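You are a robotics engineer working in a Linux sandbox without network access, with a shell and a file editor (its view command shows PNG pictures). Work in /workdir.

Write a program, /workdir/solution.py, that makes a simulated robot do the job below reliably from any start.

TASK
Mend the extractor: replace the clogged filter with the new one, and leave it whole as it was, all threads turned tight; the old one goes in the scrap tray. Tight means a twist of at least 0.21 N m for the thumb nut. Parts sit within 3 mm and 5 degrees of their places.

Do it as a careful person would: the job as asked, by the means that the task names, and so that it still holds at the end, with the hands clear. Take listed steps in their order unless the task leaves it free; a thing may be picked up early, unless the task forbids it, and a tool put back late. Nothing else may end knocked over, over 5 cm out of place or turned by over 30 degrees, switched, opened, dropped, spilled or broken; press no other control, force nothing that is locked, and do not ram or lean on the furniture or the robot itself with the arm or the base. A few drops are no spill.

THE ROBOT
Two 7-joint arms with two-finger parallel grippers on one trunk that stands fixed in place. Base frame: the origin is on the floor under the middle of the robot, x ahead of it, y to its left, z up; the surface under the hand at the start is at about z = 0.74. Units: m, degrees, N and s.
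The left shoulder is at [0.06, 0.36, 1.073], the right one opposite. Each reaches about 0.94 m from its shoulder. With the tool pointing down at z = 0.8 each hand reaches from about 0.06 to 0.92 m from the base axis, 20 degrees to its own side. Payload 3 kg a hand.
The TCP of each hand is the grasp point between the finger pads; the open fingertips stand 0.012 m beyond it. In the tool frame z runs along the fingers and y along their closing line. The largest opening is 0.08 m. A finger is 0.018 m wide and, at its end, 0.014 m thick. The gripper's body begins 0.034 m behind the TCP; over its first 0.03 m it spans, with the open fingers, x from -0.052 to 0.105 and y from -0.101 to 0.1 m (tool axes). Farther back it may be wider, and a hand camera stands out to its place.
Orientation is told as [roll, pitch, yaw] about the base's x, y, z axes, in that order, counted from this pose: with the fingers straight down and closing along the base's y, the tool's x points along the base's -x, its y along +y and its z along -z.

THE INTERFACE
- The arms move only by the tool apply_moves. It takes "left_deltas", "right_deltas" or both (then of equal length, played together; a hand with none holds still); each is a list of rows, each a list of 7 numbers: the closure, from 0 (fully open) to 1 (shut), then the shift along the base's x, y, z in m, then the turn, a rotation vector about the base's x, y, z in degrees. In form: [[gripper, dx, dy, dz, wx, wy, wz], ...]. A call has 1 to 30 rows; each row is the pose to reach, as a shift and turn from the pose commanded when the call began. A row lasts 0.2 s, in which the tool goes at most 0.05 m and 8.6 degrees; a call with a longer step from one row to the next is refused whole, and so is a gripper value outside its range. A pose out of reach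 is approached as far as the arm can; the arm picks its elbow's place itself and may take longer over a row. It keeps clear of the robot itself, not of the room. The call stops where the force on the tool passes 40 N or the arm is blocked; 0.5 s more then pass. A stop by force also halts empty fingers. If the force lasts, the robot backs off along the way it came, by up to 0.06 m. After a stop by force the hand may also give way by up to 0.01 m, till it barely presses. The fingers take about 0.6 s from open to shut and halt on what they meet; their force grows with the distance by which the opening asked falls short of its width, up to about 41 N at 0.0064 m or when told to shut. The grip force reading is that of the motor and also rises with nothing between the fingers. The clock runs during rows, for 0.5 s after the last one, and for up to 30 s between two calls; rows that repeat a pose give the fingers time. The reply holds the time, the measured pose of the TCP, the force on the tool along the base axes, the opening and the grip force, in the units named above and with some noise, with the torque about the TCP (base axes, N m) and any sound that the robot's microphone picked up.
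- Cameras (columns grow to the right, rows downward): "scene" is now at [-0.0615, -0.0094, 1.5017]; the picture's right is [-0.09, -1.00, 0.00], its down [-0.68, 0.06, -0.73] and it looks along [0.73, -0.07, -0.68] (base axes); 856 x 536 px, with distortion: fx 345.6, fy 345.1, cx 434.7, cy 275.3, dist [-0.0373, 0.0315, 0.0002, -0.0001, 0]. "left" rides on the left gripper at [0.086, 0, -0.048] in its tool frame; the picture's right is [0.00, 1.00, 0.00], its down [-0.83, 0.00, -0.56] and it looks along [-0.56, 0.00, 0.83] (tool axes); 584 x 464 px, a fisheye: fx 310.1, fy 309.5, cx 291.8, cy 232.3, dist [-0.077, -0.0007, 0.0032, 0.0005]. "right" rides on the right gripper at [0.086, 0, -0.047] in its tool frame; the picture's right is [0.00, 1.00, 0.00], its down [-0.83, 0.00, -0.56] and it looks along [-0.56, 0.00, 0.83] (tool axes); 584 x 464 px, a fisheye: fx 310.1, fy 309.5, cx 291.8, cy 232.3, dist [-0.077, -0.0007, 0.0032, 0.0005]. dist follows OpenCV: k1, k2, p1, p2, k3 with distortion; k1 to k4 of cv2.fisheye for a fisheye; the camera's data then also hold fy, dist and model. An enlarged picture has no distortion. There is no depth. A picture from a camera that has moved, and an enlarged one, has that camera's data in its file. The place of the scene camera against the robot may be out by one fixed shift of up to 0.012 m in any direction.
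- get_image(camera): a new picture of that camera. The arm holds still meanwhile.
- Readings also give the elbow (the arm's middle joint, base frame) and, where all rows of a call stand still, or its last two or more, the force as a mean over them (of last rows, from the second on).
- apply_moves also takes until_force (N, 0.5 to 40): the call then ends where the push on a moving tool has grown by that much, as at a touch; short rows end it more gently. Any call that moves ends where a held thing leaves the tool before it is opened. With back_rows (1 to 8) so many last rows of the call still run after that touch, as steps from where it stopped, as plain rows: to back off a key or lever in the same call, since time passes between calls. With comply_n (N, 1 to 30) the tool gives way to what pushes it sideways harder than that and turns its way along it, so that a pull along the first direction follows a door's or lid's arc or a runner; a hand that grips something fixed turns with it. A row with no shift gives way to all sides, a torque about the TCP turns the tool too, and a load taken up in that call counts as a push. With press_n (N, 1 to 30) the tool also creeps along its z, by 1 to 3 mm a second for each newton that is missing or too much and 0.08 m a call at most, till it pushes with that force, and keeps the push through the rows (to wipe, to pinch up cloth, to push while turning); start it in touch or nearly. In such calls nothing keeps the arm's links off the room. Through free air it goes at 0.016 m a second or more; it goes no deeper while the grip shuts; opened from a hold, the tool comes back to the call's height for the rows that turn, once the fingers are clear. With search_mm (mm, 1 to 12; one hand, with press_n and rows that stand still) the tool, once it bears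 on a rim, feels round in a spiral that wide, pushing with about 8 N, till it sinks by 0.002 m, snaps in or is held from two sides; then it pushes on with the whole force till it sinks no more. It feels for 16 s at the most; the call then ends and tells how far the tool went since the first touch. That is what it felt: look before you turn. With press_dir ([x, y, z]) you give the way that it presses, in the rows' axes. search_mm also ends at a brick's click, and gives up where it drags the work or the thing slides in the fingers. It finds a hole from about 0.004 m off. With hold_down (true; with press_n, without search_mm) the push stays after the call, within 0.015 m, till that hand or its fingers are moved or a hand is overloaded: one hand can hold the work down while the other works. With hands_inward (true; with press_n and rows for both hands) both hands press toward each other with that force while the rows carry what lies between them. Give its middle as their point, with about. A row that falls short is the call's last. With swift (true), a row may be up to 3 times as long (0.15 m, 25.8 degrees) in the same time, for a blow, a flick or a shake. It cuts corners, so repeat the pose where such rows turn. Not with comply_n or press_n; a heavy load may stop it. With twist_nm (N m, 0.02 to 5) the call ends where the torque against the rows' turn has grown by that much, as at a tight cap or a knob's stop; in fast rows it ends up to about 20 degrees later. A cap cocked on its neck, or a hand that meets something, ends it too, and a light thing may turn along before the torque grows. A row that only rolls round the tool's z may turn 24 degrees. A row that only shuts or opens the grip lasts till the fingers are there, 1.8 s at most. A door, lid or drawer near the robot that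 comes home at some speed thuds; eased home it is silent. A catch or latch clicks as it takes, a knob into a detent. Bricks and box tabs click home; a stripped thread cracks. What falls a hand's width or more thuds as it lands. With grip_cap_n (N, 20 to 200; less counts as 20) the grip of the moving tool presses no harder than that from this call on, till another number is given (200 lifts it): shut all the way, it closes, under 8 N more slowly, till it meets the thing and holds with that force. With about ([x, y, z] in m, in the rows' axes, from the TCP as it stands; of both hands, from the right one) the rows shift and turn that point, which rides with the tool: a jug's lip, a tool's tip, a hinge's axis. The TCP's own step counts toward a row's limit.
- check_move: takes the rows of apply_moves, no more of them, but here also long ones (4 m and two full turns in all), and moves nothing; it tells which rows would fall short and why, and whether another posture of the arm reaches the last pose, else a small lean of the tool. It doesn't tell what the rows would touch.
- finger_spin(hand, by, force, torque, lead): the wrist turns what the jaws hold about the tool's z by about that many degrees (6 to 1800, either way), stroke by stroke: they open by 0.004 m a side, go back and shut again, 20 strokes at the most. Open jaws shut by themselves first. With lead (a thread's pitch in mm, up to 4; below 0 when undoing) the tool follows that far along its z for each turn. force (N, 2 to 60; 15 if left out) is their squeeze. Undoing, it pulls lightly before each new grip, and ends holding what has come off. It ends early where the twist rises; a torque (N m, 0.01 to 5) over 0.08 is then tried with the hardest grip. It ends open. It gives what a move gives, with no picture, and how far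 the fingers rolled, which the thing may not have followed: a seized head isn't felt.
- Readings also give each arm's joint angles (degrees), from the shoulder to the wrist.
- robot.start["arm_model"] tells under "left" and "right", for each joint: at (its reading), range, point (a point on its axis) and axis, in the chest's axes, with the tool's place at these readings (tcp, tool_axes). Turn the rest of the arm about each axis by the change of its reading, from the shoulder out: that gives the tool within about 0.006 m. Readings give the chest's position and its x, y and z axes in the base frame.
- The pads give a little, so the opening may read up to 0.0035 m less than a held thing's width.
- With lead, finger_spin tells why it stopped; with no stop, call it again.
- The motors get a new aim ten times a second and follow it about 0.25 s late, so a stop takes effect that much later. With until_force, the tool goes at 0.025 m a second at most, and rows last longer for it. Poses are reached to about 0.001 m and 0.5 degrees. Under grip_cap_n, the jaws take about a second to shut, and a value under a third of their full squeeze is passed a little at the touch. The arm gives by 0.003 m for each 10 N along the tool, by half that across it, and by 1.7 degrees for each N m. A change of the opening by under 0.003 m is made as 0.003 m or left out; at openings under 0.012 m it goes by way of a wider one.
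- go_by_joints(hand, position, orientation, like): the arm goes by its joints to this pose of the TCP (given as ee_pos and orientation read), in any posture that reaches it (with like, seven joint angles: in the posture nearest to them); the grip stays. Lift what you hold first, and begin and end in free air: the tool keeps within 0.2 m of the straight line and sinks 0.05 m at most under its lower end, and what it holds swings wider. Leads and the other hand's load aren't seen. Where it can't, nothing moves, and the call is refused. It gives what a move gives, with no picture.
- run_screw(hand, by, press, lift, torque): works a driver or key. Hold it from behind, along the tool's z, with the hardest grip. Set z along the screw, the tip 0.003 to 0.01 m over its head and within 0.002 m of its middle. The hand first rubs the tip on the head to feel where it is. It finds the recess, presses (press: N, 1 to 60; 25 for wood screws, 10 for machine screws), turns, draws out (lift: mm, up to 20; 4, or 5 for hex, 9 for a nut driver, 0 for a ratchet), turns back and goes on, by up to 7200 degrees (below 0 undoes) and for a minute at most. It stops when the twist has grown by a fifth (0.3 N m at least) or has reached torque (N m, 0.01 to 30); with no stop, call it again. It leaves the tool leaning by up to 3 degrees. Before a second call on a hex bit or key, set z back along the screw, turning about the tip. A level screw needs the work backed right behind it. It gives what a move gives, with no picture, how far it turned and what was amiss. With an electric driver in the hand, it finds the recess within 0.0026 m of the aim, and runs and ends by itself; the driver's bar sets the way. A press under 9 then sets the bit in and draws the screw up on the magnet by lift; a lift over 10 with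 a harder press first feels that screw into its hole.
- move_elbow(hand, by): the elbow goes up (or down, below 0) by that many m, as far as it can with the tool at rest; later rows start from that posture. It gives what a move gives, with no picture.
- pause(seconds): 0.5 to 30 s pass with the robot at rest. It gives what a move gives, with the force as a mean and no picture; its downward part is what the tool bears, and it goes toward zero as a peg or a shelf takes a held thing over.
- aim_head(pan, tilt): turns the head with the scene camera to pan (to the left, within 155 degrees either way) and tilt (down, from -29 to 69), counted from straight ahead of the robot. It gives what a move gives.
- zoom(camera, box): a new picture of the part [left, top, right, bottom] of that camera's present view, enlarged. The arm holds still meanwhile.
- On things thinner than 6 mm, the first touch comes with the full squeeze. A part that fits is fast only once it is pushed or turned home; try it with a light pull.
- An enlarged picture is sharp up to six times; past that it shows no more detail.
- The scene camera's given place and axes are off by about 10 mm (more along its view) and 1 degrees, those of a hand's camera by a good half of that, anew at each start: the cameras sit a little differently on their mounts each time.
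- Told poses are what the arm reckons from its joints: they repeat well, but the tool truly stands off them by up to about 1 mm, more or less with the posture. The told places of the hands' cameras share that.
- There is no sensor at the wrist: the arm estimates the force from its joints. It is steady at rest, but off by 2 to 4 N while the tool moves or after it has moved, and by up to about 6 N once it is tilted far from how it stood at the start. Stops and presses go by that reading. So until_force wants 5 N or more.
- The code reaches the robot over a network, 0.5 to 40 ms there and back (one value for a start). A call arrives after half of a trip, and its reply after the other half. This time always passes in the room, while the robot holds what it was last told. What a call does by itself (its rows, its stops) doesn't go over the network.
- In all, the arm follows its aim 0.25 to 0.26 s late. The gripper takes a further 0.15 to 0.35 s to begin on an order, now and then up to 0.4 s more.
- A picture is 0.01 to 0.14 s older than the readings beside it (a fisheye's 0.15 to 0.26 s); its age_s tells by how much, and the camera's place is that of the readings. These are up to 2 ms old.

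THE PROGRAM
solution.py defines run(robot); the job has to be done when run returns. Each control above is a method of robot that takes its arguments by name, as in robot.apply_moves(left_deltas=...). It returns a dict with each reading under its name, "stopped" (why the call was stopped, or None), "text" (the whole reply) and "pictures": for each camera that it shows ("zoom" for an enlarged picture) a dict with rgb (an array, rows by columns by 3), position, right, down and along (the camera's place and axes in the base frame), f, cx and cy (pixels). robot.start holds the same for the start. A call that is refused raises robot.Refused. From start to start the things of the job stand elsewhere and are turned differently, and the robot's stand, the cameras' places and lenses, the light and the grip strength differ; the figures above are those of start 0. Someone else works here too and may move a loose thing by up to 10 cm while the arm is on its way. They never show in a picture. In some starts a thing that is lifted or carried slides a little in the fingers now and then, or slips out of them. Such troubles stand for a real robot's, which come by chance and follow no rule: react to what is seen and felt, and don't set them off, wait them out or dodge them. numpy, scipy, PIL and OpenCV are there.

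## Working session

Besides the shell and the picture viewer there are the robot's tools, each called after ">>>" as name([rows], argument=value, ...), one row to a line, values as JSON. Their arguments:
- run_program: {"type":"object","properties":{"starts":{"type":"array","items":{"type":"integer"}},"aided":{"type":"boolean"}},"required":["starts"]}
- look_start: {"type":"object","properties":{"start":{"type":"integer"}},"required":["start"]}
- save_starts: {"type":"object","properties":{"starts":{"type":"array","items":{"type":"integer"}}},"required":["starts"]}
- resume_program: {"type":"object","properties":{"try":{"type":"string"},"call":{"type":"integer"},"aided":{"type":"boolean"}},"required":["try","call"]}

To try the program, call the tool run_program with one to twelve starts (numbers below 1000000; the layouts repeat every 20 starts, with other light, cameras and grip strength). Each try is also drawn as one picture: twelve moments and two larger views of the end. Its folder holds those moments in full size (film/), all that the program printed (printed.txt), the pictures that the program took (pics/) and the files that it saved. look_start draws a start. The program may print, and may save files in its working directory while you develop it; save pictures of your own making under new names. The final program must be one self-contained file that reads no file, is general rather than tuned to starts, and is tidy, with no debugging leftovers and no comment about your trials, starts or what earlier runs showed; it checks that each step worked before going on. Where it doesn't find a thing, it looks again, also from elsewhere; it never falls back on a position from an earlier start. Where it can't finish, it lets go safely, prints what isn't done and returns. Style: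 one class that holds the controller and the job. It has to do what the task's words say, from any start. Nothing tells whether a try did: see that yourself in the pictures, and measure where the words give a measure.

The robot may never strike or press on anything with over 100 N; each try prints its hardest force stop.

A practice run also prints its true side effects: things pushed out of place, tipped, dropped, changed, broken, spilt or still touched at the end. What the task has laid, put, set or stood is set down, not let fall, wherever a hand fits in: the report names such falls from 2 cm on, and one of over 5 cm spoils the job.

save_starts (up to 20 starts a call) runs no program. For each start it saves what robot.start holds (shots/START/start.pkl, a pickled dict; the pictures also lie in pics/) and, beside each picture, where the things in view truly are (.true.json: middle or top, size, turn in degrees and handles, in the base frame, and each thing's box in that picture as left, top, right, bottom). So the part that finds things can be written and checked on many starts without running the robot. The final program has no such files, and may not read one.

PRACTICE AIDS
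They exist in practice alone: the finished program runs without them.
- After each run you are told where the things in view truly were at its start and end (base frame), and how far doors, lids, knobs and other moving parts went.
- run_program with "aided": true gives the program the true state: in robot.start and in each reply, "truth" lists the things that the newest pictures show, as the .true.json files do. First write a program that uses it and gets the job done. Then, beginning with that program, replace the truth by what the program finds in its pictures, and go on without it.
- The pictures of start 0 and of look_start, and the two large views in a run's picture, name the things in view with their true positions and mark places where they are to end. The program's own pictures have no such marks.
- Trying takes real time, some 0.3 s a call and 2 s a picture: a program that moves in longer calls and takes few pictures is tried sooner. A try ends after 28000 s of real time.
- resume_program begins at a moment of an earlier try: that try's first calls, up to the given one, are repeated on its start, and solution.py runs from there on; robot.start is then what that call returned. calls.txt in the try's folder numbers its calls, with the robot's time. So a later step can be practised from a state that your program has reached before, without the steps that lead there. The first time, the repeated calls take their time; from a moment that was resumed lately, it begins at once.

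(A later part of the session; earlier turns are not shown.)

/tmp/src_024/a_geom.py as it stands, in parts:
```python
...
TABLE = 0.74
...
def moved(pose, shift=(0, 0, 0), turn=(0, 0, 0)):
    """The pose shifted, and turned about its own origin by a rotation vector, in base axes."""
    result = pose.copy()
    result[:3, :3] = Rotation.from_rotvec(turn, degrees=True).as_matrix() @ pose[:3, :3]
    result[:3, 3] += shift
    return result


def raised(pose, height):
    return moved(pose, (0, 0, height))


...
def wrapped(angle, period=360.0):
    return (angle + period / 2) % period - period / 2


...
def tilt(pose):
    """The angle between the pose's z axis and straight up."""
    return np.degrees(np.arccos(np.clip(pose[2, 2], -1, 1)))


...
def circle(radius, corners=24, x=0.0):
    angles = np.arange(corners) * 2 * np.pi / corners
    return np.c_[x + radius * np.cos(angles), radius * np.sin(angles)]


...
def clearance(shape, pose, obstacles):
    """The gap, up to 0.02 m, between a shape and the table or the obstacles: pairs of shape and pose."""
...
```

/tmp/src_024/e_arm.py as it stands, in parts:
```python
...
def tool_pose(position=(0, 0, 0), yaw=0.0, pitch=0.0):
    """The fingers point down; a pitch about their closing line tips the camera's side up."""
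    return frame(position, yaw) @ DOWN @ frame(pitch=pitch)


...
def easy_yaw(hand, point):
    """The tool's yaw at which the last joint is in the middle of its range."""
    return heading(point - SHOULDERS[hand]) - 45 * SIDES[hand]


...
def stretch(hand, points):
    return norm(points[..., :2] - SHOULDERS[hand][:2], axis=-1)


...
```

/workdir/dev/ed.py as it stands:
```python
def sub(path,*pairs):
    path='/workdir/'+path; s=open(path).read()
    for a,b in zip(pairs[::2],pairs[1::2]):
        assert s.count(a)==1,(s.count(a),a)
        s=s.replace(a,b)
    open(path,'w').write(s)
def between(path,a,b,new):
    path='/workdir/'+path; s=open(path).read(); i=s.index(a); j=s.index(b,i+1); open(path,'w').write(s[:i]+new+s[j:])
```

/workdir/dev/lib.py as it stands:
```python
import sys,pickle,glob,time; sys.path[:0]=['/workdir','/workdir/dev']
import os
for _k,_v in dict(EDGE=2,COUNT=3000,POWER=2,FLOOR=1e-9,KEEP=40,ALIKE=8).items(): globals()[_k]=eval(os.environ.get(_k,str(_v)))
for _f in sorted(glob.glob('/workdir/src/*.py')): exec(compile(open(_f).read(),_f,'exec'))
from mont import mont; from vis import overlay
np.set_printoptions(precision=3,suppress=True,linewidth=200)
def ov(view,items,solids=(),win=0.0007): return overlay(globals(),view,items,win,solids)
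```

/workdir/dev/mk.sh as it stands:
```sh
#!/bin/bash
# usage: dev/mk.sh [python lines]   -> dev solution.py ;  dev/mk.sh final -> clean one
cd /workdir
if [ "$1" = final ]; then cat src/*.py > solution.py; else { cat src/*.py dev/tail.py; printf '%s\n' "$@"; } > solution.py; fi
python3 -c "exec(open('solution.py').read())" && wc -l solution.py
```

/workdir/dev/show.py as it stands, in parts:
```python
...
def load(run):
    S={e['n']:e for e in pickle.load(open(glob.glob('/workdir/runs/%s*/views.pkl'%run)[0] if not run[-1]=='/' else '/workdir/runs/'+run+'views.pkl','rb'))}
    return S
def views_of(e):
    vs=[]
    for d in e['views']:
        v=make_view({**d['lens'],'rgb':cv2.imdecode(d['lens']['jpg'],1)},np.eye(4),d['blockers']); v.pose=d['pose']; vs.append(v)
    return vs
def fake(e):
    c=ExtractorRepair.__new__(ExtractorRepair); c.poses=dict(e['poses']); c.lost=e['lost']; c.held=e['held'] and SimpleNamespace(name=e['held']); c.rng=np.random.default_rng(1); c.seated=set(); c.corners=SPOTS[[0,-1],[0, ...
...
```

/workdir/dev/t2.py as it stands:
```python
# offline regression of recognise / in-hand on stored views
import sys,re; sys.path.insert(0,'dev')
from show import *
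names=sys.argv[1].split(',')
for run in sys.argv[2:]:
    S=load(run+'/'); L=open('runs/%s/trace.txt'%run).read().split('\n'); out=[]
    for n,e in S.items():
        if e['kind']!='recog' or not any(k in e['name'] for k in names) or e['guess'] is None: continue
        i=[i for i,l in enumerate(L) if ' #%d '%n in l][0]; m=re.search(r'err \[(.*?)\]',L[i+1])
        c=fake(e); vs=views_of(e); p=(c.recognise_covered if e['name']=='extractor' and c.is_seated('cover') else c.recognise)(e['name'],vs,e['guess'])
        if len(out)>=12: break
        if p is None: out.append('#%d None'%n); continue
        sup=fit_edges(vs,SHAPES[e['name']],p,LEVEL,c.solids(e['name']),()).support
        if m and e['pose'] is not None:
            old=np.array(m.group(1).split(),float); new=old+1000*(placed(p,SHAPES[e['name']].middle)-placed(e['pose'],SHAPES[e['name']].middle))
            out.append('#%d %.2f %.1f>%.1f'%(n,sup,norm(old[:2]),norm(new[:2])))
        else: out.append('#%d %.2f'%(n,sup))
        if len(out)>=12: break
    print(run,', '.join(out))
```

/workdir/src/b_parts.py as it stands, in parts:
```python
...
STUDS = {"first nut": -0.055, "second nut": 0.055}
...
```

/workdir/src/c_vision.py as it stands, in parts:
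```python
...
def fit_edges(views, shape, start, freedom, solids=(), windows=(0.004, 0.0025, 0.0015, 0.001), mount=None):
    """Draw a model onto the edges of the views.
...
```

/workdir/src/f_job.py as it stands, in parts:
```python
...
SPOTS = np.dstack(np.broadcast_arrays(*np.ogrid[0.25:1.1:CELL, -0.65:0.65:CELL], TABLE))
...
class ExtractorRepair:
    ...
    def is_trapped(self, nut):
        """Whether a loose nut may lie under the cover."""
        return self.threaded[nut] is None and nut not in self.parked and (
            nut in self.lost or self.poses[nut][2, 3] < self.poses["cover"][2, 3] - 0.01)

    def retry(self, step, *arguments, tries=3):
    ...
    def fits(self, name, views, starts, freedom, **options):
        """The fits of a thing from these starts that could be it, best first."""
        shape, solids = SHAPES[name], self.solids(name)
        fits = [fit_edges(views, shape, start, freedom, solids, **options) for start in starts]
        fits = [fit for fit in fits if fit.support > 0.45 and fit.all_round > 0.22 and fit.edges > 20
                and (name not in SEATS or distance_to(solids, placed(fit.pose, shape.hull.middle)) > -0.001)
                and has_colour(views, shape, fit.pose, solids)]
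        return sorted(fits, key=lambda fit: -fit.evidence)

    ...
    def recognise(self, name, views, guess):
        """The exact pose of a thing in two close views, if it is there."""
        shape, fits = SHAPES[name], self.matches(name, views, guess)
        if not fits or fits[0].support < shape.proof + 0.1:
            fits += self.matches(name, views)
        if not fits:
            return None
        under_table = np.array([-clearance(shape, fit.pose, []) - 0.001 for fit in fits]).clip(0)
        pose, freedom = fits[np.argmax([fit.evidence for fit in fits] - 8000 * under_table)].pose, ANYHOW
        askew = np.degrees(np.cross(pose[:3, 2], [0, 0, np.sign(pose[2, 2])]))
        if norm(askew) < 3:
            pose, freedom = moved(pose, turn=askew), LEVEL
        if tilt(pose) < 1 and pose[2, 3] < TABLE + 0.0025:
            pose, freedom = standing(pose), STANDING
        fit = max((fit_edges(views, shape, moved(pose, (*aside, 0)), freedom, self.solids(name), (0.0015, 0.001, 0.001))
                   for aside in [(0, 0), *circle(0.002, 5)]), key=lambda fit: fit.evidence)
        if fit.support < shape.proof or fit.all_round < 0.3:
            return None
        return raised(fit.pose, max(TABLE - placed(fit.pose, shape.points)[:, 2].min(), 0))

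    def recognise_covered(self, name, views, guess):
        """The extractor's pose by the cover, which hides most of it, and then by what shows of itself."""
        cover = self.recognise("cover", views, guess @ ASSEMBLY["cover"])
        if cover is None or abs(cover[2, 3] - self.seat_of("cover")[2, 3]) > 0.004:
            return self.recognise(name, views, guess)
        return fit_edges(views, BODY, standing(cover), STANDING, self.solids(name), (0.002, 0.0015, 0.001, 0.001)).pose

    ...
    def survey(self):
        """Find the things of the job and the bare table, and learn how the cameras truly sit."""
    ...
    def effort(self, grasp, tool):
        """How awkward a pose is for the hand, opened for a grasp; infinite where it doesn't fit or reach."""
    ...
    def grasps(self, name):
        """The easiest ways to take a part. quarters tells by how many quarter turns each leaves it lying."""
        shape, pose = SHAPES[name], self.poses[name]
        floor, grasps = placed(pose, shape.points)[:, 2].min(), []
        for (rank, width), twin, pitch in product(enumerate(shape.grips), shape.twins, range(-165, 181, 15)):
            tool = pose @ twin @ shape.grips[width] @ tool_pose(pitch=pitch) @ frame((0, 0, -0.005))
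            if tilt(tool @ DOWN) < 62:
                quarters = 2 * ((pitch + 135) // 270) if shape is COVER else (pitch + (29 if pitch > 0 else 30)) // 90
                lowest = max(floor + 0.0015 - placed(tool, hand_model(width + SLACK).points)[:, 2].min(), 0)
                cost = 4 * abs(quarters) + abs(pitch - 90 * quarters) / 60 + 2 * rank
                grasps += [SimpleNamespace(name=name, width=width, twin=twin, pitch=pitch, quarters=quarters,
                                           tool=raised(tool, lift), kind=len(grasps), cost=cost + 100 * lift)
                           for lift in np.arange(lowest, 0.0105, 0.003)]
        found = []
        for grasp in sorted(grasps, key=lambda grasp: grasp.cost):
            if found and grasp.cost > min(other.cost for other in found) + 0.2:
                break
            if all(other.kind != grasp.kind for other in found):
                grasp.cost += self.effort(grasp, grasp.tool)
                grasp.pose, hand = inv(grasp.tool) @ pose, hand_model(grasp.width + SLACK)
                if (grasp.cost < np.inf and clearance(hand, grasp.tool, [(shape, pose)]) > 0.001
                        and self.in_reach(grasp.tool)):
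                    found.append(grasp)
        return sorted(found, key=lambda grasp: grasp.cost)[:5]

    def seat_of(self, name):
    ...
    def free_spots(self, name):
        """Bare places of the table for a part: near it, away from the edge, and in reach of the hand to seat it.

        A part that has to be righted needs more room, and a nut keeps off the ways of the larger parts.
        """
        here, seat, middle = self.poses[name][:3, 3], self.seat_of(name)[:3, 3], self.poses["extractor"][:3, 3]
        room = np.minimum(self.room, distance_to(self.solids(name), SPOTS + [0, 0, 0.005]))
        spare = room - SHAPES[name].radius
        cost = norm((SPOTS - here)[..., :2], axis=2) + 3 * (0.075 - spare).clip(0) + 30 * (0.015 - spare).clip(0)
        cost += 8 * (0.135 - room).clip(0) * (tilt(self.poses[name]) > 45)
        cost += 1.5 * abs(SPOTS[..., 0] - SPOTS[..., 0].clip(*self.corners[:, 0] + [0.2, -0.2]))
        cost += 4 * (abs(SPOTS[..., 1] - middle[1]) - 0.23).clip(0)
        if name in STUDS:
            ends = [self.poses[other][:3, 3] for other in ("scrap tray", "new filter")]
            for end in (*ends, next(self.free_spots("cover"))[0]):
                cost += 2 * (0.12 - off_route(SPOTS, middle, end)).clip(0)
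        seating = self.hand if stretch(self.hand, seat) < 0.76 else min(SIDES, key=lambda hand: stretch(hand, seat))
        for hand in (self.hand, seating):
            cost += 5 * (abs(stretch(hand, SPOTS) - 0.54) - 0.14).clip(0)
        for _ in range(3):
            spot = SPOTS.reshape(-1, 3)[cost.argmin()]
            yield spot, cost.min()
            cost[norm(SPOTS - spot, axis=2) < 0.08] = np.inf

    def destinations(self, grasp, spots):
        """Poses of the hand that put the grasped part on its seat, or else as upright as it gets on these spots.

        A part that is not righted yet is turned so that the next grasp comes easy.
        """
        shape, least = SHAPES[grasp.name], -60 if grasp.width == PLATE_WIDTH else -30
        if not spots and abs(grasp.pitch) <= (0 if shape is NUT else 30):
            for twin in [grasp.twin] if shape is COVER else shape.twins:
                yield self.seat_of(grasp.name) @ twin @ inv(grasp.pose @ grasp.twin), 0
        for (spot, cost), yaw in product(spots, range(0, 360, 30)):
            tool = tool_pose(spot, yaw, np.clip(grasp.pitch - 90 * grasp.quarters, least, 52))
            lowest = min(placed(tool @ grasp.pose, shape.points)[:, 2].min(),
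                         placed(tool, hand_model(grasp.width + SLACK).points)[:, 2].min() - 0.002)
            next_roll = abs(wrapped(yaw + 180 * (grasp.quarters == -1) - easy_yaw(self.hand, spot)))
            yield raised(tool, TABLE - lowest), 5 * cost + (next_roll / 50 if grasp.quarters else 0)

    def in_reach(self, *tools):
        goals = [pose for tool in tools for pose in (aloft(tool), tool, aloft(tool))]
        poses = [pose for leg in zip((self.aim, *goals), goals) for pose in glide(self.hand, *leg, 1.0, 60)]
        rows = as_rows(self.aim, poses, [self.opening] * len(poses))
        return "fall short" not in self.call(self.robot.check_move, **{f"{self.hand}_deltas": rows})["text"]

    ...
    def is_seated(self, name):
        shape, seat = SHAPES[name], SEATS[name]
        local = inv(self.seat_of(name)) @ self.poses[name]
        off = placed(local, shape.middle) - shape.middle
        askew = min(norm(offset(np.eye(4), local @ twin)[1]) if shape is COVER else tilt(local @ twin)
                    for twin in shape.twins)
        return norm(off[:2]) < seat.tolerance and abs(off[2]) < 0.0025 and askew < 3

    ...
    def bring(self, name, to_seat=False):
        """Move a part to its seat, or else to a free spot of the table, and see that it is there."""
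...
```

>>> resume_program(try="025_start601", call=496, aided=true)

```text
start 601: the program ran to its end; ended at 755 s after 64 calls; force stops 0; side effects: none; picture: runs/026_start601/film.png
truly, at the start (base frame, m): fume extractor middle [0.754, 0.1, 0.802], turned -130.0 degrees; new filter middle [0.739, 0.312, 0.775], turned 130.0 degrees; filter cover middle [0.754, 0.1, 0.86], turned -130.0 degrees; thumb nut middle [0.79, 0.143, 0.861], turned -130.0 degrees; thumb nut middle [0.719, 0.058, 0.861], turned -130.0 degrees; clogged filter middle [0.754, 0.1, 0.818], turned -130.0 degrees; scrap tray inside top [0.659, -0.114, 0.744], turned -91.0 degrees; scrap tray middle [0.659, -0.114, 0.755], turned -91.0 degrees; spares tray middle [0.746, 0.363, 0.744], turned -64.0 degrees
truly, at the end (base frame, m): fume extractor middle [0.755, 0.101, 0.802], turned -130.0 degrees; new filter middle [0.739, 0.312, 0.775], turned 130.0 degrees; filter cover middle [0.571, 0.172, 0.751], turned -3.0 degrees; thumb nut middle [0.55, 0.3, 0.747], turned -45.0 degrees; thumb nut middle [0.565, 0.045, 0.747], turned -44.0 degrees; clogged filter middle [0.756, 0.1, 0.818], turned -129.0 degrees; scrap tray inside top [0.659, -0.114, 0.744], turned -91.0 degrees; spares tray middle [0.746, 0.363, 0.744], turned -64.0 degrees; scrap tray middle [0.659, -0.114, 0.755], turned -91.0 degrees
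```

```bash
cd /workdir; grep -v "swing\|located" runs/026*/trace.txt | sed 's/\[\[.*//' | cut -c1-160 | head -24; dev/mk.sh "RESUME='/workdir/runs/025_start606/state1824.pkl'" "def MAIN(d): d.bring('second nut')" "LIMIT=2200"
```

```text
 496  676.0 r resume off [ 0.2  0.  -0.1]
 496  676.0 r == bring cover False
 504  689.3 l   recog cover #41 [633.8 182.7 763.0 y157.7 t180.0] d[-0.2  0.2 -0. ] 
 507  689.3 l    ! left hand would fall short: row 5, 6 (row 5: joint 2, 5 at its end (1 is at the shoulder); short by 0.083 m and 1.0 degrees; another posture 
 508  689.3 l    ! left hand would fall short: row 5, 6 (row 5: joint 2, 5 at its end (1 is at the shoulder); short by 0.081 m and 1.0 degrees; another posture 
 508  689.3 l   grasps [(-135, 8.3)] 0.1s
 509  689.3 l   plan pitch -135 q 0 from [582.4 203.8 762.0 y157.7 t45.0] to [565.0 175.0 859.6 y180.0 t60.0] table 0.2s
 513  698.4 l   confirm cover #42 0.95/78 [-0.3  0.3  0. ]
 525  710.2 l   inhand #43 0.95/74 [-0.6  0.8 -1. ] [-0.3  0.3  0.2] w 0.0576
 528  717.6 l   inhand #44 0.90/74 [0.  0.1 0.3] [ 0.  -0.2  0.1] w 0.0576
 543  731.1 l   lower -0.4 xy [ 0.7 -0.2] F [1.6, -2.0, 10.2]
 553  745.4 l   recog cover #45 [571.9 172.1 740.0 y176.5 t0.0] d[ 19.9  -2.4 -65.4] 
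 559  755.0 l   recog cover #46 [571.7 172.1 740.0 y176.5 t0.0] d[-0.2 -0.   0. ] 
 560  755.0 l end cpu 5 elbow 0.4978 {'extractor': '[755.0 100.9 740.0 y50.3 t0.0]', 'old filter': '[755.0 100.9 788.0 y50.3 t0.0]', 'cover': '[571.7 172.1 740.
1489 solution.py
```

>>> resume_program(try="025_start606", call=1824, aided=true)

```text
start 606: the program ran to its end; ended at 1926 s after 108 calls; force stops 0; side effects: none; picture: runs/027_start606/film.png
truly, at the start (base frame, m): fume extractor middle [0.672, -0.105, 0.802], turned -157.0 degrees; new filter middle [0.739, 0.102, 0.775], turned -139.0 degrees; filter cover middle [0.672, -0.105, 0.86], turned -157.0 degrees; thumb nut middle [0.723, -0.083, 0.861], turned -157.0 degrees; thumb nut middle [0.622, -0.127, 0.861], turned -157.0 degrees; clogged filter middle [0.672, -0.105, 0.818], turned -157.0 degrees; scrap tray inside top [0.777, -0.351, 0.744], turned -116.0 degrees; spares tray middle [0.77, 0.128, 0.744], turned -82.0 degrees; scrap tray middle [0.777, -0.351, 0.755], turned -116.0 degrees
truly, at the end (base frame, m): fume extractor middle [0.673, -0.104, 0.802], turned -158.0 degrees; new filter middle [0.739, 0.102, 0.775], turned -139.0 degrees; filter cover middle [0.6, -0.38, 0.751], turned -150.0 degrees; thumb nut middle [0.595, 0.031, 0.747], turned -75.0 degrees; thumb nut middle [0.606, -0.264, 0.747], turned -136.0 degrees; clogged filter middle [0.778, -0.35, 0.774], turned -164.0 degrees; scrap tray inside top [0.777, -0.351, 0.744], turned -116.0 degrees; scrap tray middle [0.777, -0.351, 0.755], turned -116.0 degrees
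```

```bash
cd /workdir; grep "plan\|SETB\|recog" runs/027*/trace.txt | sed 's/ d\[.*//' | cut -c1-160 | head -14
```

```text
1830 1814.5 r   recog second nut #169 [611.0 -299.9 753.8 y-0.8 t90.0]
1837 1814.5 r   plan pitch 90 q 1 from [611.0 -289.9 758.8 y-90.6 t0.4] to [600.0 -265.0 758.5 y60.0 t0.0] table 0.3s
1879 1864.5 r   recog second nut #173 [605.6 -255.3 753.5 y150.0 t89.9]
1886 1871.4 r   recog second nut #174 [605.5 -255.5 753.5 y150.3 t89.9]
1889 1871.4 r   plan pitch 60 q 0 from [599.2 -266.3 757.9 y59.9 t29.9] to [600.0 -265.0 758.6 y180.0 t52.0] table 0.3s
1931 1925.3 r   recog second nut #178 [605.8 -264.3 740.0 y-16.0 t0.0]
```

```bash
cd /workdir; awk '/== bring old filter/{f=1} /== bring new filter/{f=0} f' runs/025_start610/trace.txt | grep -v "swing\|located\|fall short\|grasps\|recog extractor\|recog scrap\|wide" | sed 's/ d\[.*//' | cut -c1-150 | head -30
```

```text
 417  556.1 l == bring old filter True
 432  576.6 r   recog old filter #37 [509.0 87.2 787.6 y-59.1 t0.0]
 483  584.8 r   plan pitch 0 q 0 from [509.0 87.2 835.6 y90.9 t0.0] to [631.6 -188.4 792.0 y84.5 t0.0] direct 0.1s
 486  589.7 r   confirm old filter #39 0.77/107 [-0.3 -0.3  0. ]
 499  602.5 r   inhand #40 0.78/178 [ 0.5  0.  -0.5] [0.2 0.7 0. ] w 0.0548
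 500  605.6 r    ! stopped in row 11 (right hand): the held thing left the tool; the commanded pose is now the measured one
 500  605.6 r SETBACK RuntimeError: the old filter slipped out of the fingers
 514  622.9 r   recog old filter #42 [507.2 87.0 787.5 y8.3 t2.2]
 567  631.0 r   plan pitch 0 q 0 from [509.0 87.5 835.4 y83.3 t2.2] to [631.6 -188.3 792.0 y84.5 t0.0] direct 0.1s
 570  637.6 r   confirm old filter #44 0.71/108 [-0.3 -0.4  0. ]
 582  649.5 r   inhand #45 0.69/178 [-0.1 -0.1 -0.6] [ 0.1 -0.1  0. ] w 0.0551
 583  652.6 r    ! stopped in row 12 (right hand): the held thing left the tool; the commanded pose is now the measured one
 583  652.6 r SETBACK RuntimeError: the old filter slipped out of the fingers
 597  670.0 r   recog old filter #47 [508.3 86.9 847.3 y165.5 t179.5]
 598  670.0 r FAULT shift scrap tray [ 75.6 -20.4   0. ] []
 655  688.0 r   plan pitch 0 q 0 from [508.3 86.9 835.3 y90.5 t0.5] to [631.8 -188.4 792.0 y84.5 t0.0] direct 0.1s
 659  694.0 r   confirm old filter #50 0.76/108 [0. 0. 0.]
 669  704.5 r   inhand #51 0.78/178 [ 0.5  0.2 -0.8] [0.1 0.6 0. ] w 0.0548
 673  714.6 r   confirm scrap tray #52 0.95/80 [0. 0. 0.]
 674  714.6 r   inhand #53 0.75/175 [-0.9  0.1  0.5] [-0.1 -1.9  0. ] w 0.0548
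 686  725.5 r   lower -0.4 xy [ 0.1 -0.4] F [-0.3, -2.1, 6.6]
 696  736.7 r   recog old filter #54 [631.9 -188.9 740.0 y-65.8 t0.0]
 703  743.4 r   recog old filter #55 [631.5 -189.0 743.0 y-65.8 t0.0]
 833  750.2 r   plan pitch 0 q 0 from [631.3 -189.0 791.0 y84.2 t0.0] to [631.7 -188.4 792.0 y84.5 t0.0] direct 0.1s
 837  758.7 r   confirm old filter #57 0.82/175 [0.1 0.2 0. ]
 848  769.5 r   inhand #58 0.79/175 [ 1.3  0.1 -0.6] [ 0.1 -0.8  0. ] w 0.0548
 849  771.2 r    ! stopped in row 5 (right hand): the held thing left the tool; the commanded pose is now the measured one
 849  771.2 r SETBACK RuntimeError: the old filter slipped out of the fingers
 863  789.3 r   recog old filter #60 [630.5 -189.7 802.8 y-97.9 t180.0]
 993  796.0 r   plan pitch 0 q 0 from [630.6 -189.6 790.8 y81.9 t0.0] to [631.8 -188.3 792.0 y84.4 t0.0] direct 0.1s
```

```bash
cd /workdir; python3 - <<'EOF'
import sys; sys.path.insert(0,'dev')
from ed import *
sub('src/f_job.py',
'''abs(off[2]) < 0.0025 and askew < 3''','''abs(off[2]) < 0.002 + seat.tolerance / 6 and askew < 3''',
'''            if found and grasp.cost > min(other.cost for other in found) + 0.2:
''','''            if found and grasp.cost > found[0].cost + 0.2:
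''',
'''                if (grasp.cost < np.inf and clearance(hand, grasp.tool, [(shape, pose)]) > 0.001
                        and self.in_reach(grasp.tool)):
                    found.append(grasp)
        return sorted(found, key=lambda grasp: grasp.cost)[:5]
''','''                if (grasp.cost < (found[4].cost if len(found) > 4 else np.inf)
                        and clearance(hand, grasp.tool, [(shape, pose)]) > 0.001 and self.in_reach(grasp.tool)):
                    found = sorted([*found, grasp], key=lambda grasp: grasp.cost)
        return found[:5]
''')
EOF
for d in runs/02[0-5]*; do awk -v d=${d:5} '/left the tool/{t=$0; getline n; if (n !~ /FAULT/) {match(t,/row [0-9]+/); r=substr(t,RSTART,RLENGTH); sub(/.*Error: the /,"",n); print d, b, r, substr(n,1,14)}} /==/{b=$NF}' $d/trace.txt; done; grep -h "inhand" runs/02[0-5]*/trace.txt | sed 's/.*\/[0-9]* \[\([^]]*\)\].*/\1/' | awk '{d=sqrt($1*$1+$3*$3)} d>2.8{printf "%.0f ", d} END{print "of", NR}'
```

```text
022_start306 True row 5 cover slipped 
022_start319 True row 6 second nut sli
023_start410 True row 5 cover slipped 
025_start608 True row 4 new filter sli
025_start610 True row 11 old filter sli
025_start610 True row 12 old filter sli
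025_start610 True row 5 old filter sli
025_start616 True row 5 first nut slip
6 6 3 7 9 7 7 5 3 4 11 3 5 6 6 15 3 4 5 4 of 1336
```

```bash
cd /workdir; cat > dev/nutmain.py <<'EOF'
import builtins
def print(*a, **k):
    if k: builtins.print(*a, **k)
def MAIN(d):
    d.survey(); nut = list(STUDS)[d.dice.integers(2)]; ok = 0
    d.retry(d.unscrew, nut)
    try:
        for i in range(7):
            d.faults = [(nut, d.dice.uniform(0.01, 0.15), 0)]
            d.bring(nut); d.bring(nut, True); ok += 1
    except RuntimeError as e: builtins.print('FAIL', e, 'trapped', d.is_trapped(nut))
    finally: builtins.print('recovered', ok)
LIMIT = 2400
EOF
dev/mk.sh "$(cat dev/nutmain.py)"; cp -r src /tmp/src_028
```

```text
1499 solution.py
```

>>> run_program(starts=[702,705,707,709,712,713,716,718], aided=true)

```text
start 702: the program ran to its end; ended at 1388 s after 1370 calls; force stops 0; side effects: none; picture: runs/028_start702/film.png
truly, at the start (base frame, m): fume extractor middle [0.748, 0.062, 0.802], turned -110.0 degrees; new filter middle [0.666, 0.276, 0.775], turned -97.0 degrees; filter cover middle [0.748, 0.062, 0.86], turned -110.0 degrees; thumb nut middle [0.767, 0.113, 0.861], turned -110.0 degrees; thumb nut middle [0.729, 0.01, 0.861], turned -110.0 degrees; clogged filter middle [0.748, 0.062, 0.818], turned -110.0 degrees; scrap tray inside top [0.611, -0.167, 0.744], turned -97.0 degrees; scrap tray middle [0.611, -0.167, 0.755], turned -97.0 degrees; spares tray middle [0.622, 0.281, 0.744], turned -97.0 degrees
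truly, at the end (base frame, m): fume extractor middle [0.737, 0.047, 0.802], turned -112.0 degrees; new filter middle [0.666, 0.276, 0.775], turned -97.0 degrees; filter cover middle [0.737, 0.047, 0.86], turned -112.0 degrees; thumb nut middle [0.758, 0.098, 0.861], turned -112.0 degrees; thumb nut middle [0.716, -0.003, 0.867], turned -52.0 degrees; clogged filter middle [0.737, 0.047, 0.818], turned -112.0 degrees; scrap tray inside top [0.611, -0.167, 0.744], turned -97.0 degrees; scrap tray middle [0.611, -0.167, 0.755], turned -97.0 degrees; fume extractor leaflet middle [0.992, 0.127, 0.873], turned -89.0 degrees; spares tray middle [0.622, 0.281, 0.744], turned -97.0 degrees
recovered 7

start 705: the program ran to its end; ended at 1132 s after 830 calls; force stops 2, the hardest at 51 N; side effects: fx nut1 on the floor; picture: runs/028_start705/film.png
truly, at the start (base frame, m): fume extractor middle [0.666, 0.002, 0.802], turned -114.0 degrees; new filter middle [0.665, 0.204, 0.775], turned 157.0 degrees; filter cover middle [0.666, 0.002, 0.86], turned -114.0 degrees; thumb nut middle [0.689, 0.052, 0.861], turned -114.0 degrees; thumb nut middle [0.643, -0.048, 0.861], turned -114.0 degrees; clogged filter middle [0.666, 0.002, 0.818], turned -114.0 degrees; scrap tray inside top [0.728, -0.212, 0.744], turned -90.0 degrees; scrap tray middle [0.728, -0.212, 0.755], turned -90.0 degrees; spares tray middle [0.696, 0.249, 0.744], turned -80.0 degrees
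truly, at the end (base frame, m): fume extractor middle [0.572, 0.055, 0.802], turned -90.0 degrees; new filter middle [0.665, 0.204, 0.775], turned 157.0 degrees; filter cover middle [0.572, 0.055, 0.86], turned -90.0 degrees; thumb nut middle [0.572, 0.11, 0.861], turned -104.0 degrees; thumb nut middle [0.492, -0.163, 0.007], turned -163.0 degrees; clogged filter middle [0.572, 0.055, 0.818], turned -93.0 degrees; scrap tray inside top [0.728, -0.212, 0.744], turned -90.0 degrees; scrap tray middle [0.728, -0.212, 0.755], turned -90.0 degrees
FAIL the second nut is not to be found trapped True
recovered 1

start 707: the program ran to its end; ended at 1168 s after 840 calls; force stops 0; side effects: fx nut0 on the floor; picture: runs/028_start707/film.png
truly, at the start (base frame, m): fume extractor middle [0.562, 0.086, 0.802], turned -111.0 degrees; new filter middle [0.554, 0.249, 0.775], turned -34.0 degrees; filter cover middle [0.562, 0.086, 0.86], turned -111.0 degrees; thumb nut middle [0.582, 0.138, 0.861], turned -111.0 degrees; thumb nut middle [0.543, 0.035, 0.861], turned -111.0 degrees; clogged filter middle [0.562, 0.086, 0.818], turned -111.0 degrees; scrap tray inside top [0.648, -0.195, 0.744], turned -96.0 degrees; spares tray middle [0.59, 0.285, 0.744], turned -90.0 degrees; scrap tray middle [0.648, -0.195, 0.755], turned -96.0 degrees; fume extractor leaflet middle [0.902, 0.073, 0.873], turned -73.0 degrees; yellow t-shirt middle [0.749, 0.567, 0.772], its own corners (two of the hem, then the upper outer ends) [[0.744, 0.646, 0.741], [0.753, 0.574, 0.741], [0.651, 0.518, 0.741], [0.826, 0.622, 0.741]], the middle of its top edge [0.727, 0.483, 0.745], 20% lying open
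truly, at the end (base frame, m): fume extractor middle [0.563, 0.092, 0.802], turned -109.0 degrees; new filter middle [0.554, 0.249, 0.775], turned -34.0 degrees; filter cover middle [0.563, 0.092, 0.86], turned -109.0 degrees; thumb nut middle [0.02, 0.676, 0.007], turned -123.0 degrees; thumb nut middle [0.545, 0.04, 0.861], turned -109.0 degrees; clogged filter middle [0.563, 0.091, 0.818], turned -109.0 degrees; scrap tray inside top [0.648, -0.195, 0.744], turned -96.0 degrees; spares tray middle [0.59, 0.285, 0.744], turned -90.0 degrees; yellow t-shirt middle [0.749, 0.567, 0.772], its own corners (two of the hem, then the upper outer ends) [[0.744, 0.646, 0.741], [0.753, 0.574, 0.741], [0.651, 0.518, 0.741], [0.826, 0.622, 0.741]], the middle of its top edge [0.727, 0.483, 0.745], 20% lying open
FAIL the second nut is not to be found trapped True
recovered 1

start 709: the program ran to its end; ended at 1413 s after 1119 calls; force stops 0; side effects: fx nut1 on the floor; picture: runs/028_start709/film.png
truly, at the start (base frame, m): fume extractor middle [0.588, -0.118, 0.802], turned -93.0 degrees; new filter middle [0.659, 0.173, 0.775], turned -60.0 degrees; filter cover middle [0.588, -0.118, 0.86], turned -93.0 degrees; thumb nut middle [0.591, -0.063, 0.861], turned -93.0 degrees; thumb nut middle [0.586, -0.173, 0.861], turned -93.0 degrees; clogged filter middle [0.588, -0.118, 0.818], turned -93.0 degrees; scrap tray inside top [0.701, -0.315, 0.744], turned -69.0 degrees; scrap tray middle [0.701, -0.315, 0.755], turned -69.0 degrees; spares tray middle [0.681, 0.13, 0.744], turned -66.0 degrees
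truly, at the end (base frame, m): fume extractor middle [0.583, -0.13, 0.802], turned -94.0 degrees; new filter middle [0.659, 0.173, 0.775], turned -60.0 degrees; filter cover middle [0.583, -0.13, 0.86], turned -94.0 degrees; thumb nut middle [0.587, -0.075, 0.861], turned -94.0 degrees; thumb nut middle [0.363, 0.085, 0.007], turned -97.0 degrees; clogged filter middle [0.583, -0.13, 0.818], turned -93.0 degrees; scrap tray inside top [0.701, -0.315, 0.744], turned -69.0 degrees; yellow t-shirt middle [0.799, 0.417, 0.772], its own corners (two of the hem, then the upper outer ends) [[0.795, 0.496, 0.741], [0.803, 0.424, 0.741], [0.701, 0.368, 0.741], [0.876, 0.472, 0.741]], the middle of its top edge [0.777, 0.333, 0.745], 20% lying open; yellow filament spool middle [1.08, 0.451, 0.83], turned -105.0 degrees; black filament spool middle [1.08, 0.455, 0.77], turned -65.0 degrees; spares tray middle [0.681, 0.13, 0.744], turned -66.0 degrees
FAIL the second nut is not to be found trapped True
recovered 3

start 712: the program ran to its end; ended at 1586 s after 1657 calls; force stops 0; side effects: none; picture: runs/028_start712/film.png
truly, at the start (base frame, m): fume extractor middle [0.496, 0.027, 0.802], turned -36.0 degrees; new filter middle [0.601, 0.27, 0.775], turned 96.0 degrees; filter cover middle [0.496, 0.027, 0.86], turned -36.0 degrees; thumb nut middle [0.451, 0.059, 0.861], turned -36.0 degrees; thumb nut middle [0.541, -0.005, 0.861], turned -36.0 degrees; clogged filter middle [0.496, 0.027, 0.818], turned -36.0 degrees; scrap tray inside top [0.626, -0.236, 0.744], turned -111.0 degrees; scrap tray middle [0.626, -0.236, 0.755], turned -111.0 degrees; spares tray middle [0.646, 0.259, 0.744], turned -77.0 degrees
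truly, at the end (base frame, m): fume extractor middle [0.489, 0.033, 0.802], turned -32.0 degrees; new filter middle [0.601, 0.27, 0.775], turned 96.0 degrees; filter cover middle [0.489, 0.033, 0.86], turned -32.0 degrees; thumb nut middle [0.434, 0.207, 0.754], turned -150.0 degrees; thumb nut middle [0.535, 0.003, 0.861], turned -32.0 degrees; clogged filter middle [0.489, 0.033, 0.818], turned -33.0 degrees; scrap tray inside top [0.626, -0.236, 0.744], turned -111.0 degrees; spares tray middle [0.646, 0.259, 0.744], turned -77.0 degrees
FAIL the second nut does not stay as it is put trapped True
recovered 1

start 713: the program ran to its end; ended at 1243 s after 971 calls; force stops 0; side effects: fx nut0 on the floor; picture: runs/028_start713/film.png
truly, at the start (base frame, m): fume extractor middle [0.451, 0.011, 0.802], turned -28.0 degrees; new filter middle [0.515, 0.312, 0.775], turned -91.0 degrees; filter cover middle [0.451, 0.011, 0.86], turned -28.0 degrees; thumb nut middle [0.403, 0.037, 0.861], turned -28.0 degrees; thumb nut middle [0.5, -0.014, 0.861], turned -28.0 degrees; clogged filter middle [0.451, 0.011, 0.818], turned -28.0 degrees; scrap tray inside top [0.596, -0.181, 0.744], turned -117.0 degrees; scrap tray middle [0.596, -0.181, 0.755], turned -117.0 degrees; spares tray middle [0.55, 0.27, 0.744], turned -120.0 degrees
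truly, at the end (base frame, m): fume extractor middle [0.443, 0.019, 0.802], turned -29.0 degrees; new filter middle [0.515, 0.312, 0.775], turned -91.0 degrees; filter cover middle [0.443, 0.019, 0.86], turned -29.0 degrees; thumb nut middle [0.327, 0.562, 0.014], turned 120.0 degrees; thumb nut middle [0.491, -0.007, 0.861], turned -29.0 degrees; clogged filter middle [0.444, 0.019, 0.818], turned -28.0 degrees; scrap tray inside top [0.596, -0.181, 0.744], turned -117.0 degrees; yellow t-shirt middle [0.699, 0.567, 0.772], its own corners (two of the hem, then the upper outer ends) [[0.695, 0.646, 0.741], [0.703, 0.574, 0.741], [0.601, 0.518, 0.741], [0.776, 0.622, 0.741]], the middle of its top edge [0.677, 0.483, 0.745], 20% lying open; spares tray middle [0.55, 0.27, 0.744], turned -120.0 degrees; yellow filament spool middle [0.98, 0.601, 0.83], turned -105.0 degrees; black filament spool middle [0.98, 0.605, 0.77], turned -65.0 degrees
FAIL the first nut is not to be found trapped True
recovered 2

start 716: the program ran to its end; ended at 1472 s after 1416 calls; force stops 0; side effects: none; picture: runs/028_start716/film.png
truly, at the start (base frame, m): fume extractor middle [0.675, 0.029, 0.802], turned -57.0 degrees; new filter middle [0.616, 0.343, 0.775], turned -91.0 degrees; filter cover middle [0.675, 0.029, 0.86], turned -57.0 degrees; thumb nut middle [0.645, 0.075, 0.861], turned -57.0 degrees; thumb nut middle [0.705, -0.017, 0.861], turned -57.0 degrees; clogged filter middle [0.675, 0.029, 0.818], turned -57.0 degrees; scrap tray inside top [0.635, -0.19, 0.744], turned -86.0 degrees; spares tray middle [0.652, 0.309, 0.744], turned -102.0 degrees; scrap tray middle [0.635, -0.19, 0.755], turned -86.0 degrees
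truly, at the end (base frame, m): fume extractor middle [0.679, 0.004, 0.802], turned -54.0 degrees; new filter middle [0.616, 0.343, 0.775], turned -91.0 degrees; filter cover middle [0.679, 0.004, 0.86], turned -54.0 degrees; thumb nut middle [0.646, 0.048, 0.861], turned -53.0 degrees; thumb nut middle [0.711, -0.041, 0.867], turned -83.0 degrees; clogged filter middle [0.678, 0.004, 0.818], turned -52.0 degrees; scrap tray inside top [0.635, -0.19, 0.744], turned -86.0 degrees; scrap tray middle [0.635, -0.19, 0.755], turned -86.0 degrees; fume extractor leaflet middle [0.942, 0.108, 0.873], turned -106.0 degrees; spares tray middle [0.652, 0.309, 0.744], turned -102.0 degrees
recovered 7

start 718: the program ran to its end; ended at 1287 s after 999 calls; force stops 0; side effects: none; picture: runs/028_start718/film.png
truly, at the start (base frame, m): fume extractor middle [0.743, -0.003, 0.802], turned -83.0 degrees; new filter middle [0.643, 0.185, 0.775], turned -89.0 degrees; filter cover middle [0.743, -0.003, 0.86], turned -83.0 degrees; thumb nut middle [0.737, 0.052, 0.861], turned -83.0 degrees; thumb nut middle [0.75, -0.057, 0.861], turned -83.0 degrees; clogged filter middle [0.743, -0.003, 0.818], turned -83.0 degrees; scrap tray inside top [0.704, -0.299, 0.744], turned -99.0 degrees; scrap tray middle [0.704, -0.299, 0.755], turned -99.0 degrees; spares tray middle [0.598, 0.184, 0.744], turned -89.0 degrees
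truly, at the end (base frame, m): fume extractor middle [0.741, -0.009, 0.802], turned -84.0 degrees; new filter middle [0.643, 0.185, 0.775], turned -89.0 degrees; filter cover middle [0.741, -0.009, 0.86], turned -84.0 degrees; thumb nut middle [0.735, 0.045, 0.861], turned -84.0 degrees; thumb nut middle [0.171, -0.08, 0.06], turned 5.0 degrees; clogged filter middle [0.741, -0.008, 0.818], turned -84.0 degrees; scrap tray inside top [0.704, -0.299, 0.744], turned -99.0 degrees; yellow t-shirt middle [0.799, 0.467, 0.772], its own corners (two of the hem, then the upper outer ends) [[0.794, 0.546, 0.741], [0.803, 0.474, 0.741], [0.701, 0.418, 0.741], [0.876, 0.522, 0.741]], the middle of its top edge [0.777, 0.383, 0.745], 20% lying open; spares tray middle [0.598, 0.184, 0.744], turned -89.0 degrees; yellow filament spool middle [1.08, 0.501, 0.83], turned -105.0 degrees
FAIL the first nut is not to be found trapped True
recovered 2
```

```bash
cd /workdir; for s in 702 705 707 709 712 713 716 718; do echo "== $s $(awk '/FAULT drop/{f=1; printf "| "} f&&/recog .* nut #[0-9]* \[/{match($0,/\[[^]]*\]/); split(substr($0,RSTART+1,RLENGTH-2),a," "); printf "%d,%d,%d,%s ", a[1],a[2],a[3],a[5]; f=0} /heard/{printf "thud "} /SETB/&&!/slipped/{printf "S "} /plan/{printf "p%s ", $6}' runs/028_start$s/trace.txt | cut -c1-330)"; done; grep -B9 -A3 "its limit" runs/028_start705/trace.txt | grep -v "located\|fall short" | sed 's/ d\[.*//' | cut -c1-165 | head -24
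```

```text
== 702 p0 | 545,-63,756,t173.5 p150 S p150 p0 p0 thud | 638,22,740,t0.0 p0 p0 p0 thud | 458,39,740,t0.0 p0 p0 p0 thud | 513,553,754,t90.2 p60 p0 p0 thud | 545,-25,740,t0.0 p0 p0 p0 | 611,-6,740,t0.0 p0 p0 p0 thud | 630,11,740,t0.0 p-15 p0 
== 705 p0 | 628,-30,853,t0.0 p0 p0 p0 | thud S S 684,46,854,t0.0 p0 S p0 S S 
== 707 p0 | 455,194,740,t0.0 p0 p0 p0 thud | thud 556,81,863,t98.3 S S S S S 
== 709 p0 | 576,-162,855,t16.7 p0 p0 p0 | 578,-160,853,t0.0 p0 p0 p0 | 576,-164,853,t0.0 p0 p0 p0 | thud 896,-97,839,t88.5 S S S S S 
== 712 p0 thud | 474,183,740,t0.0 p0 p0 p0 | 512,182,755,t180.0 p180 p150 p90 p90 p105 S p90 p90 p105 p90 p90 S p90 p90 p90 p105 p90 S p90 p90 p90 p90 p90 S p90 p90 p90 p90 p90 S 
== 713 p0 | 422,46,853,t0.0 p0 p0 p0 | 453,138,740,t0.0 p0 p0 S p0 p0 thud | thud S S S S S 
== 716 p0 | 689,-18,868,t180.0 p150 p60 p0 p0 | 699,-30,857,t35.5 p0 p0 p0 | 691,-10,859,t41.5 p15 p0 S p0 p0 | 700,-24,855,t21.2 p0 p0 p0 | 689,-27,867,t89.9 p60 S p60 p0 p0 p0 | 693,-22,857,t36.1 p0 p0 p0 | 703,-32,855,t20.8 p0 p0 
== 718 p0 | 679,-142,740,t0.0 p0 p0 p0 thud | 678,-89,740,t0.0 p-15 p0 p0 | thud S S S S S 
 563  742.9 r   recog second nut #60 None  [[], []] 1.6s
 569  751.3 r   recog second nut #61 None  [[], ['0.53/188', '0.54/156', '0.53/153']] 1.7s
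 575  761.4 r   wide second nut #62 ['[683.0 37.4 862.3 y28.9 t5.3]0.55', '[691.8 92.9 864.3 y-97.8 t15.6]0.46']
 581  769.8 r   recog second nut #63 [684.2 46.7 854.1 y34.0 t0.0]
 590  769.8 r   grasps [(0, 1.1), (0, 1.1), (0, 1.6), (0, 1.6), (-15, 1.8)] 0.4s
 591  769.8 r   plan pitch 0 q 0 from [684.2 46.7 869.1 y79.0 t0.0] to [540.0 110.0 755.0 y90.0 t0.0] table 0.5s
 595  776.1 r   confirm second nut #64 0.87/71 [0.  0.2 0. ]
 606  786.5 r   inhand #65 0.88/64 [ 0.1 -0.3  0. ] [-0.1  0.3 -0. ] w 0.0264
 608  792.1 r    ! stopped in row 13 (right hand): the force on the tool passed its limit at 51 N (the readings are from after the stop); the commanded pose is now t
 608  792.1 r SETBACK RuntimeError: stopped in row 13 (right hand): the force on the tool passed its limit at 51 N (the readings are from after the stop)
 609  792.1 r   plan pitch 0 q 0 from [684.2 46.7 869.1 y79.0 t0.0] to [540.0 110.0 755.0 y90.0 t0.0] table 0.4s
 611  794.9 r    ! stopped in row 5 (right hand): the force on the tool passed its limit at 40 N (the readings are from after the stop); the commanded pose is now th
 612  795.9 r    ! stopped in row 2 (right hand): the force on the tool changed by as much as was asked; the commanded pose now lies on the row's line, as far along 
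 616  803.0 r   swing [10.9, 38.6, 38.6, 94.1, -31.4, 54.9, -27.9] -> [-7.4, -61.8, 2.0, 159.3, 1.7, 82.5, -6.6] [-0.1771, -0.326, 1.2949]
 623  813.1 l   recog cover #66 None  [[], ['0.48/140']] 2.8s
```

```bash
cd /workdir; cat > /tmp/q.py <<'EOF'
import sys; sys.path.insert(0,'dev')
from show import *
S=load('028_start705/'); last=None
for n,e in S.items():
    if 'first nut' in e['poses']:
        k=(tuple(np.round(e['poses']['first nut'][:3,3]*200).astype(int)*5),tuple(e['lost']))
        if k!=last: print(n,e['kind'],e['name'],np.array(k[0]),k[1],(e['poses']['extractor'][:3,3]*1000).round(),(e['poses']['second nut'][:3,3]*1000).round())
        last=k
    if n>64: break
EOF
python3 /tmp/q.py; grep -n "recog cover\|recog extr\|SETB\|FAULT" runs/028_start705/trace.txt | sed 's/ d\[[^]]*\]//' | cut -c1-170 | sed -n 7,14p;  awk '/plan pitch 90/{c++} c==3' runs/028_start712/trace.txt | grep "plan\|short\|grasps\|recog" | sed 's/ d\[.*//;s/(1 is at the shoulder)//' | cut -c1-190 | head -9
```

```text
2 spot scrap tray [670 -40 855] () [695.  11. 744.] [717.  61. 857.]
6 spot scrap tray [690  50 855] () [666.   2. 740.] [643. -48. 853.]
12 recog second nut [685  50 855] () [664.   1. 740.] [642. -51. 859.]
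15 recog second nut [685  50 855] ('second nut',) [664.   1. 740.] [635. -40. 899.]
17 confirm second nut [685  50 855] () [664.   1. 740.] [629. -31. 853.]
32 recog second nut [685  50 855] ('second nut',) [664.   0. 740.] [636. -40. 900.]
64 confirm second nut [685  50 855] () [664.   0. 740.] [684.  47. 854.]
90: 339  400.0 r FAULT drop second nut [635.5 -39.7 900.1 y96.8 t0.1]
91: 339  400.0 r SETBACK RuntimeError: the second nut slipped out of the fingers
112: 447  567.3 r SETBACK RuntimeError: the second nut is not to be found
131: 549  723.3 r SETBACK RuntimeError: the second nut is not to be found
143: 608  792.1 r SETBACK RuntimeError: stopped in row 13 (right hand): the force on the tool passed its limit at 51 N (the readings are from after the stop)
148: 623  813.1 l   recog cover #66 None  [[], ['0.48/140']] 2.8s
149: 623  813.1 l   recog extractor #67 None  [[], []] 5.9s
150: 629  828.4 l   recog cover #68 None  [[], []] 2.5s
 634  662.3 r   plan pitch 90 q 1 from [437.2 205.4 758.8 y120.4 t7.3] to [435.0 205.0 758.5 y120.0 t0.0] table 0.4s
 676  703.8 r   recog second nut #62 [429.8 214.0 753.7 y29.3 t90.1]
 683  710.5 r   recog second nut #63 [430.2 214.0 753.7 y29.4 t90.2]
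 686  710.5 r   grasps [(90, 4.3), (105, 4.7)] 0.0s
```

```bash
cd /workdir; python3 - <<'EOF'
import sys; sys.path.insert(0,'dev')
from ed import *
between('src/f_job.py','''        fit = max((fit_edges(views, shape, moved(pose, (*aside, 0))''','''    def recognise_covered''',
'''        starts = [moved(pose, (*aside, 0)) for aside in [(0, 0), *circle(0.002, 5)]]
        fits = self.fits(name, views, starts, freedom, windows=(0.0015, 0.001, 0.001))
        if not fits or fits[0].support < shape.proof:
            return None
        return raised(fits[0].pose, max(-clearance(shape, fits[0].pose, []), 0))

''')
sub('src/f_job.py','fit.all_round > 0.22','fit.all_round > 0.25',
'''            next_roll = abs(wrapped(yaw + 180 * (grasp.quarters == -1) - easy_yaw(self.hand, spot)))
            yield raised(tool, TABLE - lowest), 5 * cost + (next_roll / 50 if grasp.quarters else 0)
''','''            righting = tool_pose(spot + [0, 0, 0.02], yaw + 180 * (grasp.quarters == -1), 35)
            later = min(3 * self.effort(grasp, righting) - 2, 8) if grasp.quarters else 0
            yield raised(tool, TABLE - lowest), 5 * cost + later
''',
'''        cost += 8 * (0.135 - room).clip(0) * (tilt(self.poses[name]) > 45)
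''','''        if tilt(self.poses[name]) > 45:
            cost += 8 * (0.135 - room).clip(0) + 8 * (stretch(self.hand, SPOTS) - 0.58).clip(0)
''',
'''        A part that has to be righted needs more room, and a nut keeps off the ways of the larger parts.''',
'''        A part that has to be righted needs more room and reach, and a nut keeps off the ways of the larger parts.''')
EOF
grep "==" runs/028_start712/trace.txt | tail -1; n=$(grep "==" runs/028_start712/trace.txt | tail -1 | awk '{print $1}'); grep -n "recog second nut #6[23] " runs/028_start712/trace.txt | cut -c1-80
dev/mk.sh "RESUME='/workdir/runs/028_start712/state$n.pkl'" "def MAIN(d):
    d.hand='right'; d.aim=d.tool; d.opening=WIDEST; d.poses['second nut']=frame((0.43,0.214,0.754),29,0,90); d.bring('second nut'); d.bring('second nut', True)" "LIMIT=1300"; python3 dev/t10.py 1 | grep WRONG | cut -c1-100; python3 dev/t2.py nut 028_start705 | cut -c1-10; python3 - <<'EOF'
import sys; sys.path.insert(0,'/workdir/dev')
from show import *
e=load('028_start705/')[63]; print(fake(e).recognise(e['name'],views_of(e),e['guess']))
EOF
```

```text
 314  370.6 r == bring second nut False
164: 676  703.8 r   recog second nut #62 [429.8 214.0 753.7 y29.3 t90.1] d[-0.5 
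166: 683  710.5 r   recog second nut #63 [430.2 214.0 753.7 y29.4 t90.2] d[0.5 0
1492 solution.py
023_start401 17 true 0 got None WRONG []
023_start410 76 true 180 got 0 WRONG ['t178 0.78/204 ev80 sunk0.6', 't1 0.91/145 ev78 sunk5.4']
025_start604 44 true 0 got None WRONG []
028_start7
None
```

>>> resume_program(try="028_start712", call=684, aided=true)

```text
start 712: the program ran to its end; ended at 885 s after 167 calls; force stops 0; side effects: none; picture: runs/029_start712/film.png
truly, at the start (base frame, m): fume extractor middle [0.496, 0.027, 0.802], turned -36.0 degrees; new filter middle [0.601, 0.27, 0.775], turned 96.0 degrees; filter cover middle [0.496, 0.027, 0.86], turned -36.0 degrees; thumb nut middle [0.451, 0.059, 0.861], turned -36.0 degrees; thumb nut middle [0.541, -0.005, 0.861], turned -36.0 degrees; clogged filter middle [0.496, 0.027, 0.818], turned -36.0 degrees; scrap tray inside top [0.626, -0.236, 0.744], turned -111.0 degrees; scrap tray middle [0.626, -0.236, 0.755], turned -111.0 degrees; spares tray middle [0.646, 0.259, 0.744], turned -77.0 degrees
truly, at the end (base frame, m): fume extractor middle [0.489, 0.033, 0.802], turned -32.0 degrees; new filter middle [0.601, 0.27, 0.775], turned 96.0 degrees; filter cover middle [0.489, 0.033, 0.86], turned -32.0 degrees; thumb nut middle [0.442, 0.062, 0.867], turned -63.0 degrees; thumb nut middle [0.535, 0.004, 0.861], turned -32.0 degrees; clogged filter middle [0.489, 0.033, 0.818], turned -33.0 degrees; scrap tray inside top [0.626, -0.236, 0.744], turned -111.0 degrees; spares tray middle [0.646, 0.259, 0.744], turned -77.0 degrees; scrap tray middle [0.626, -0.236, 0.755], turned -111.0 degrees
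```

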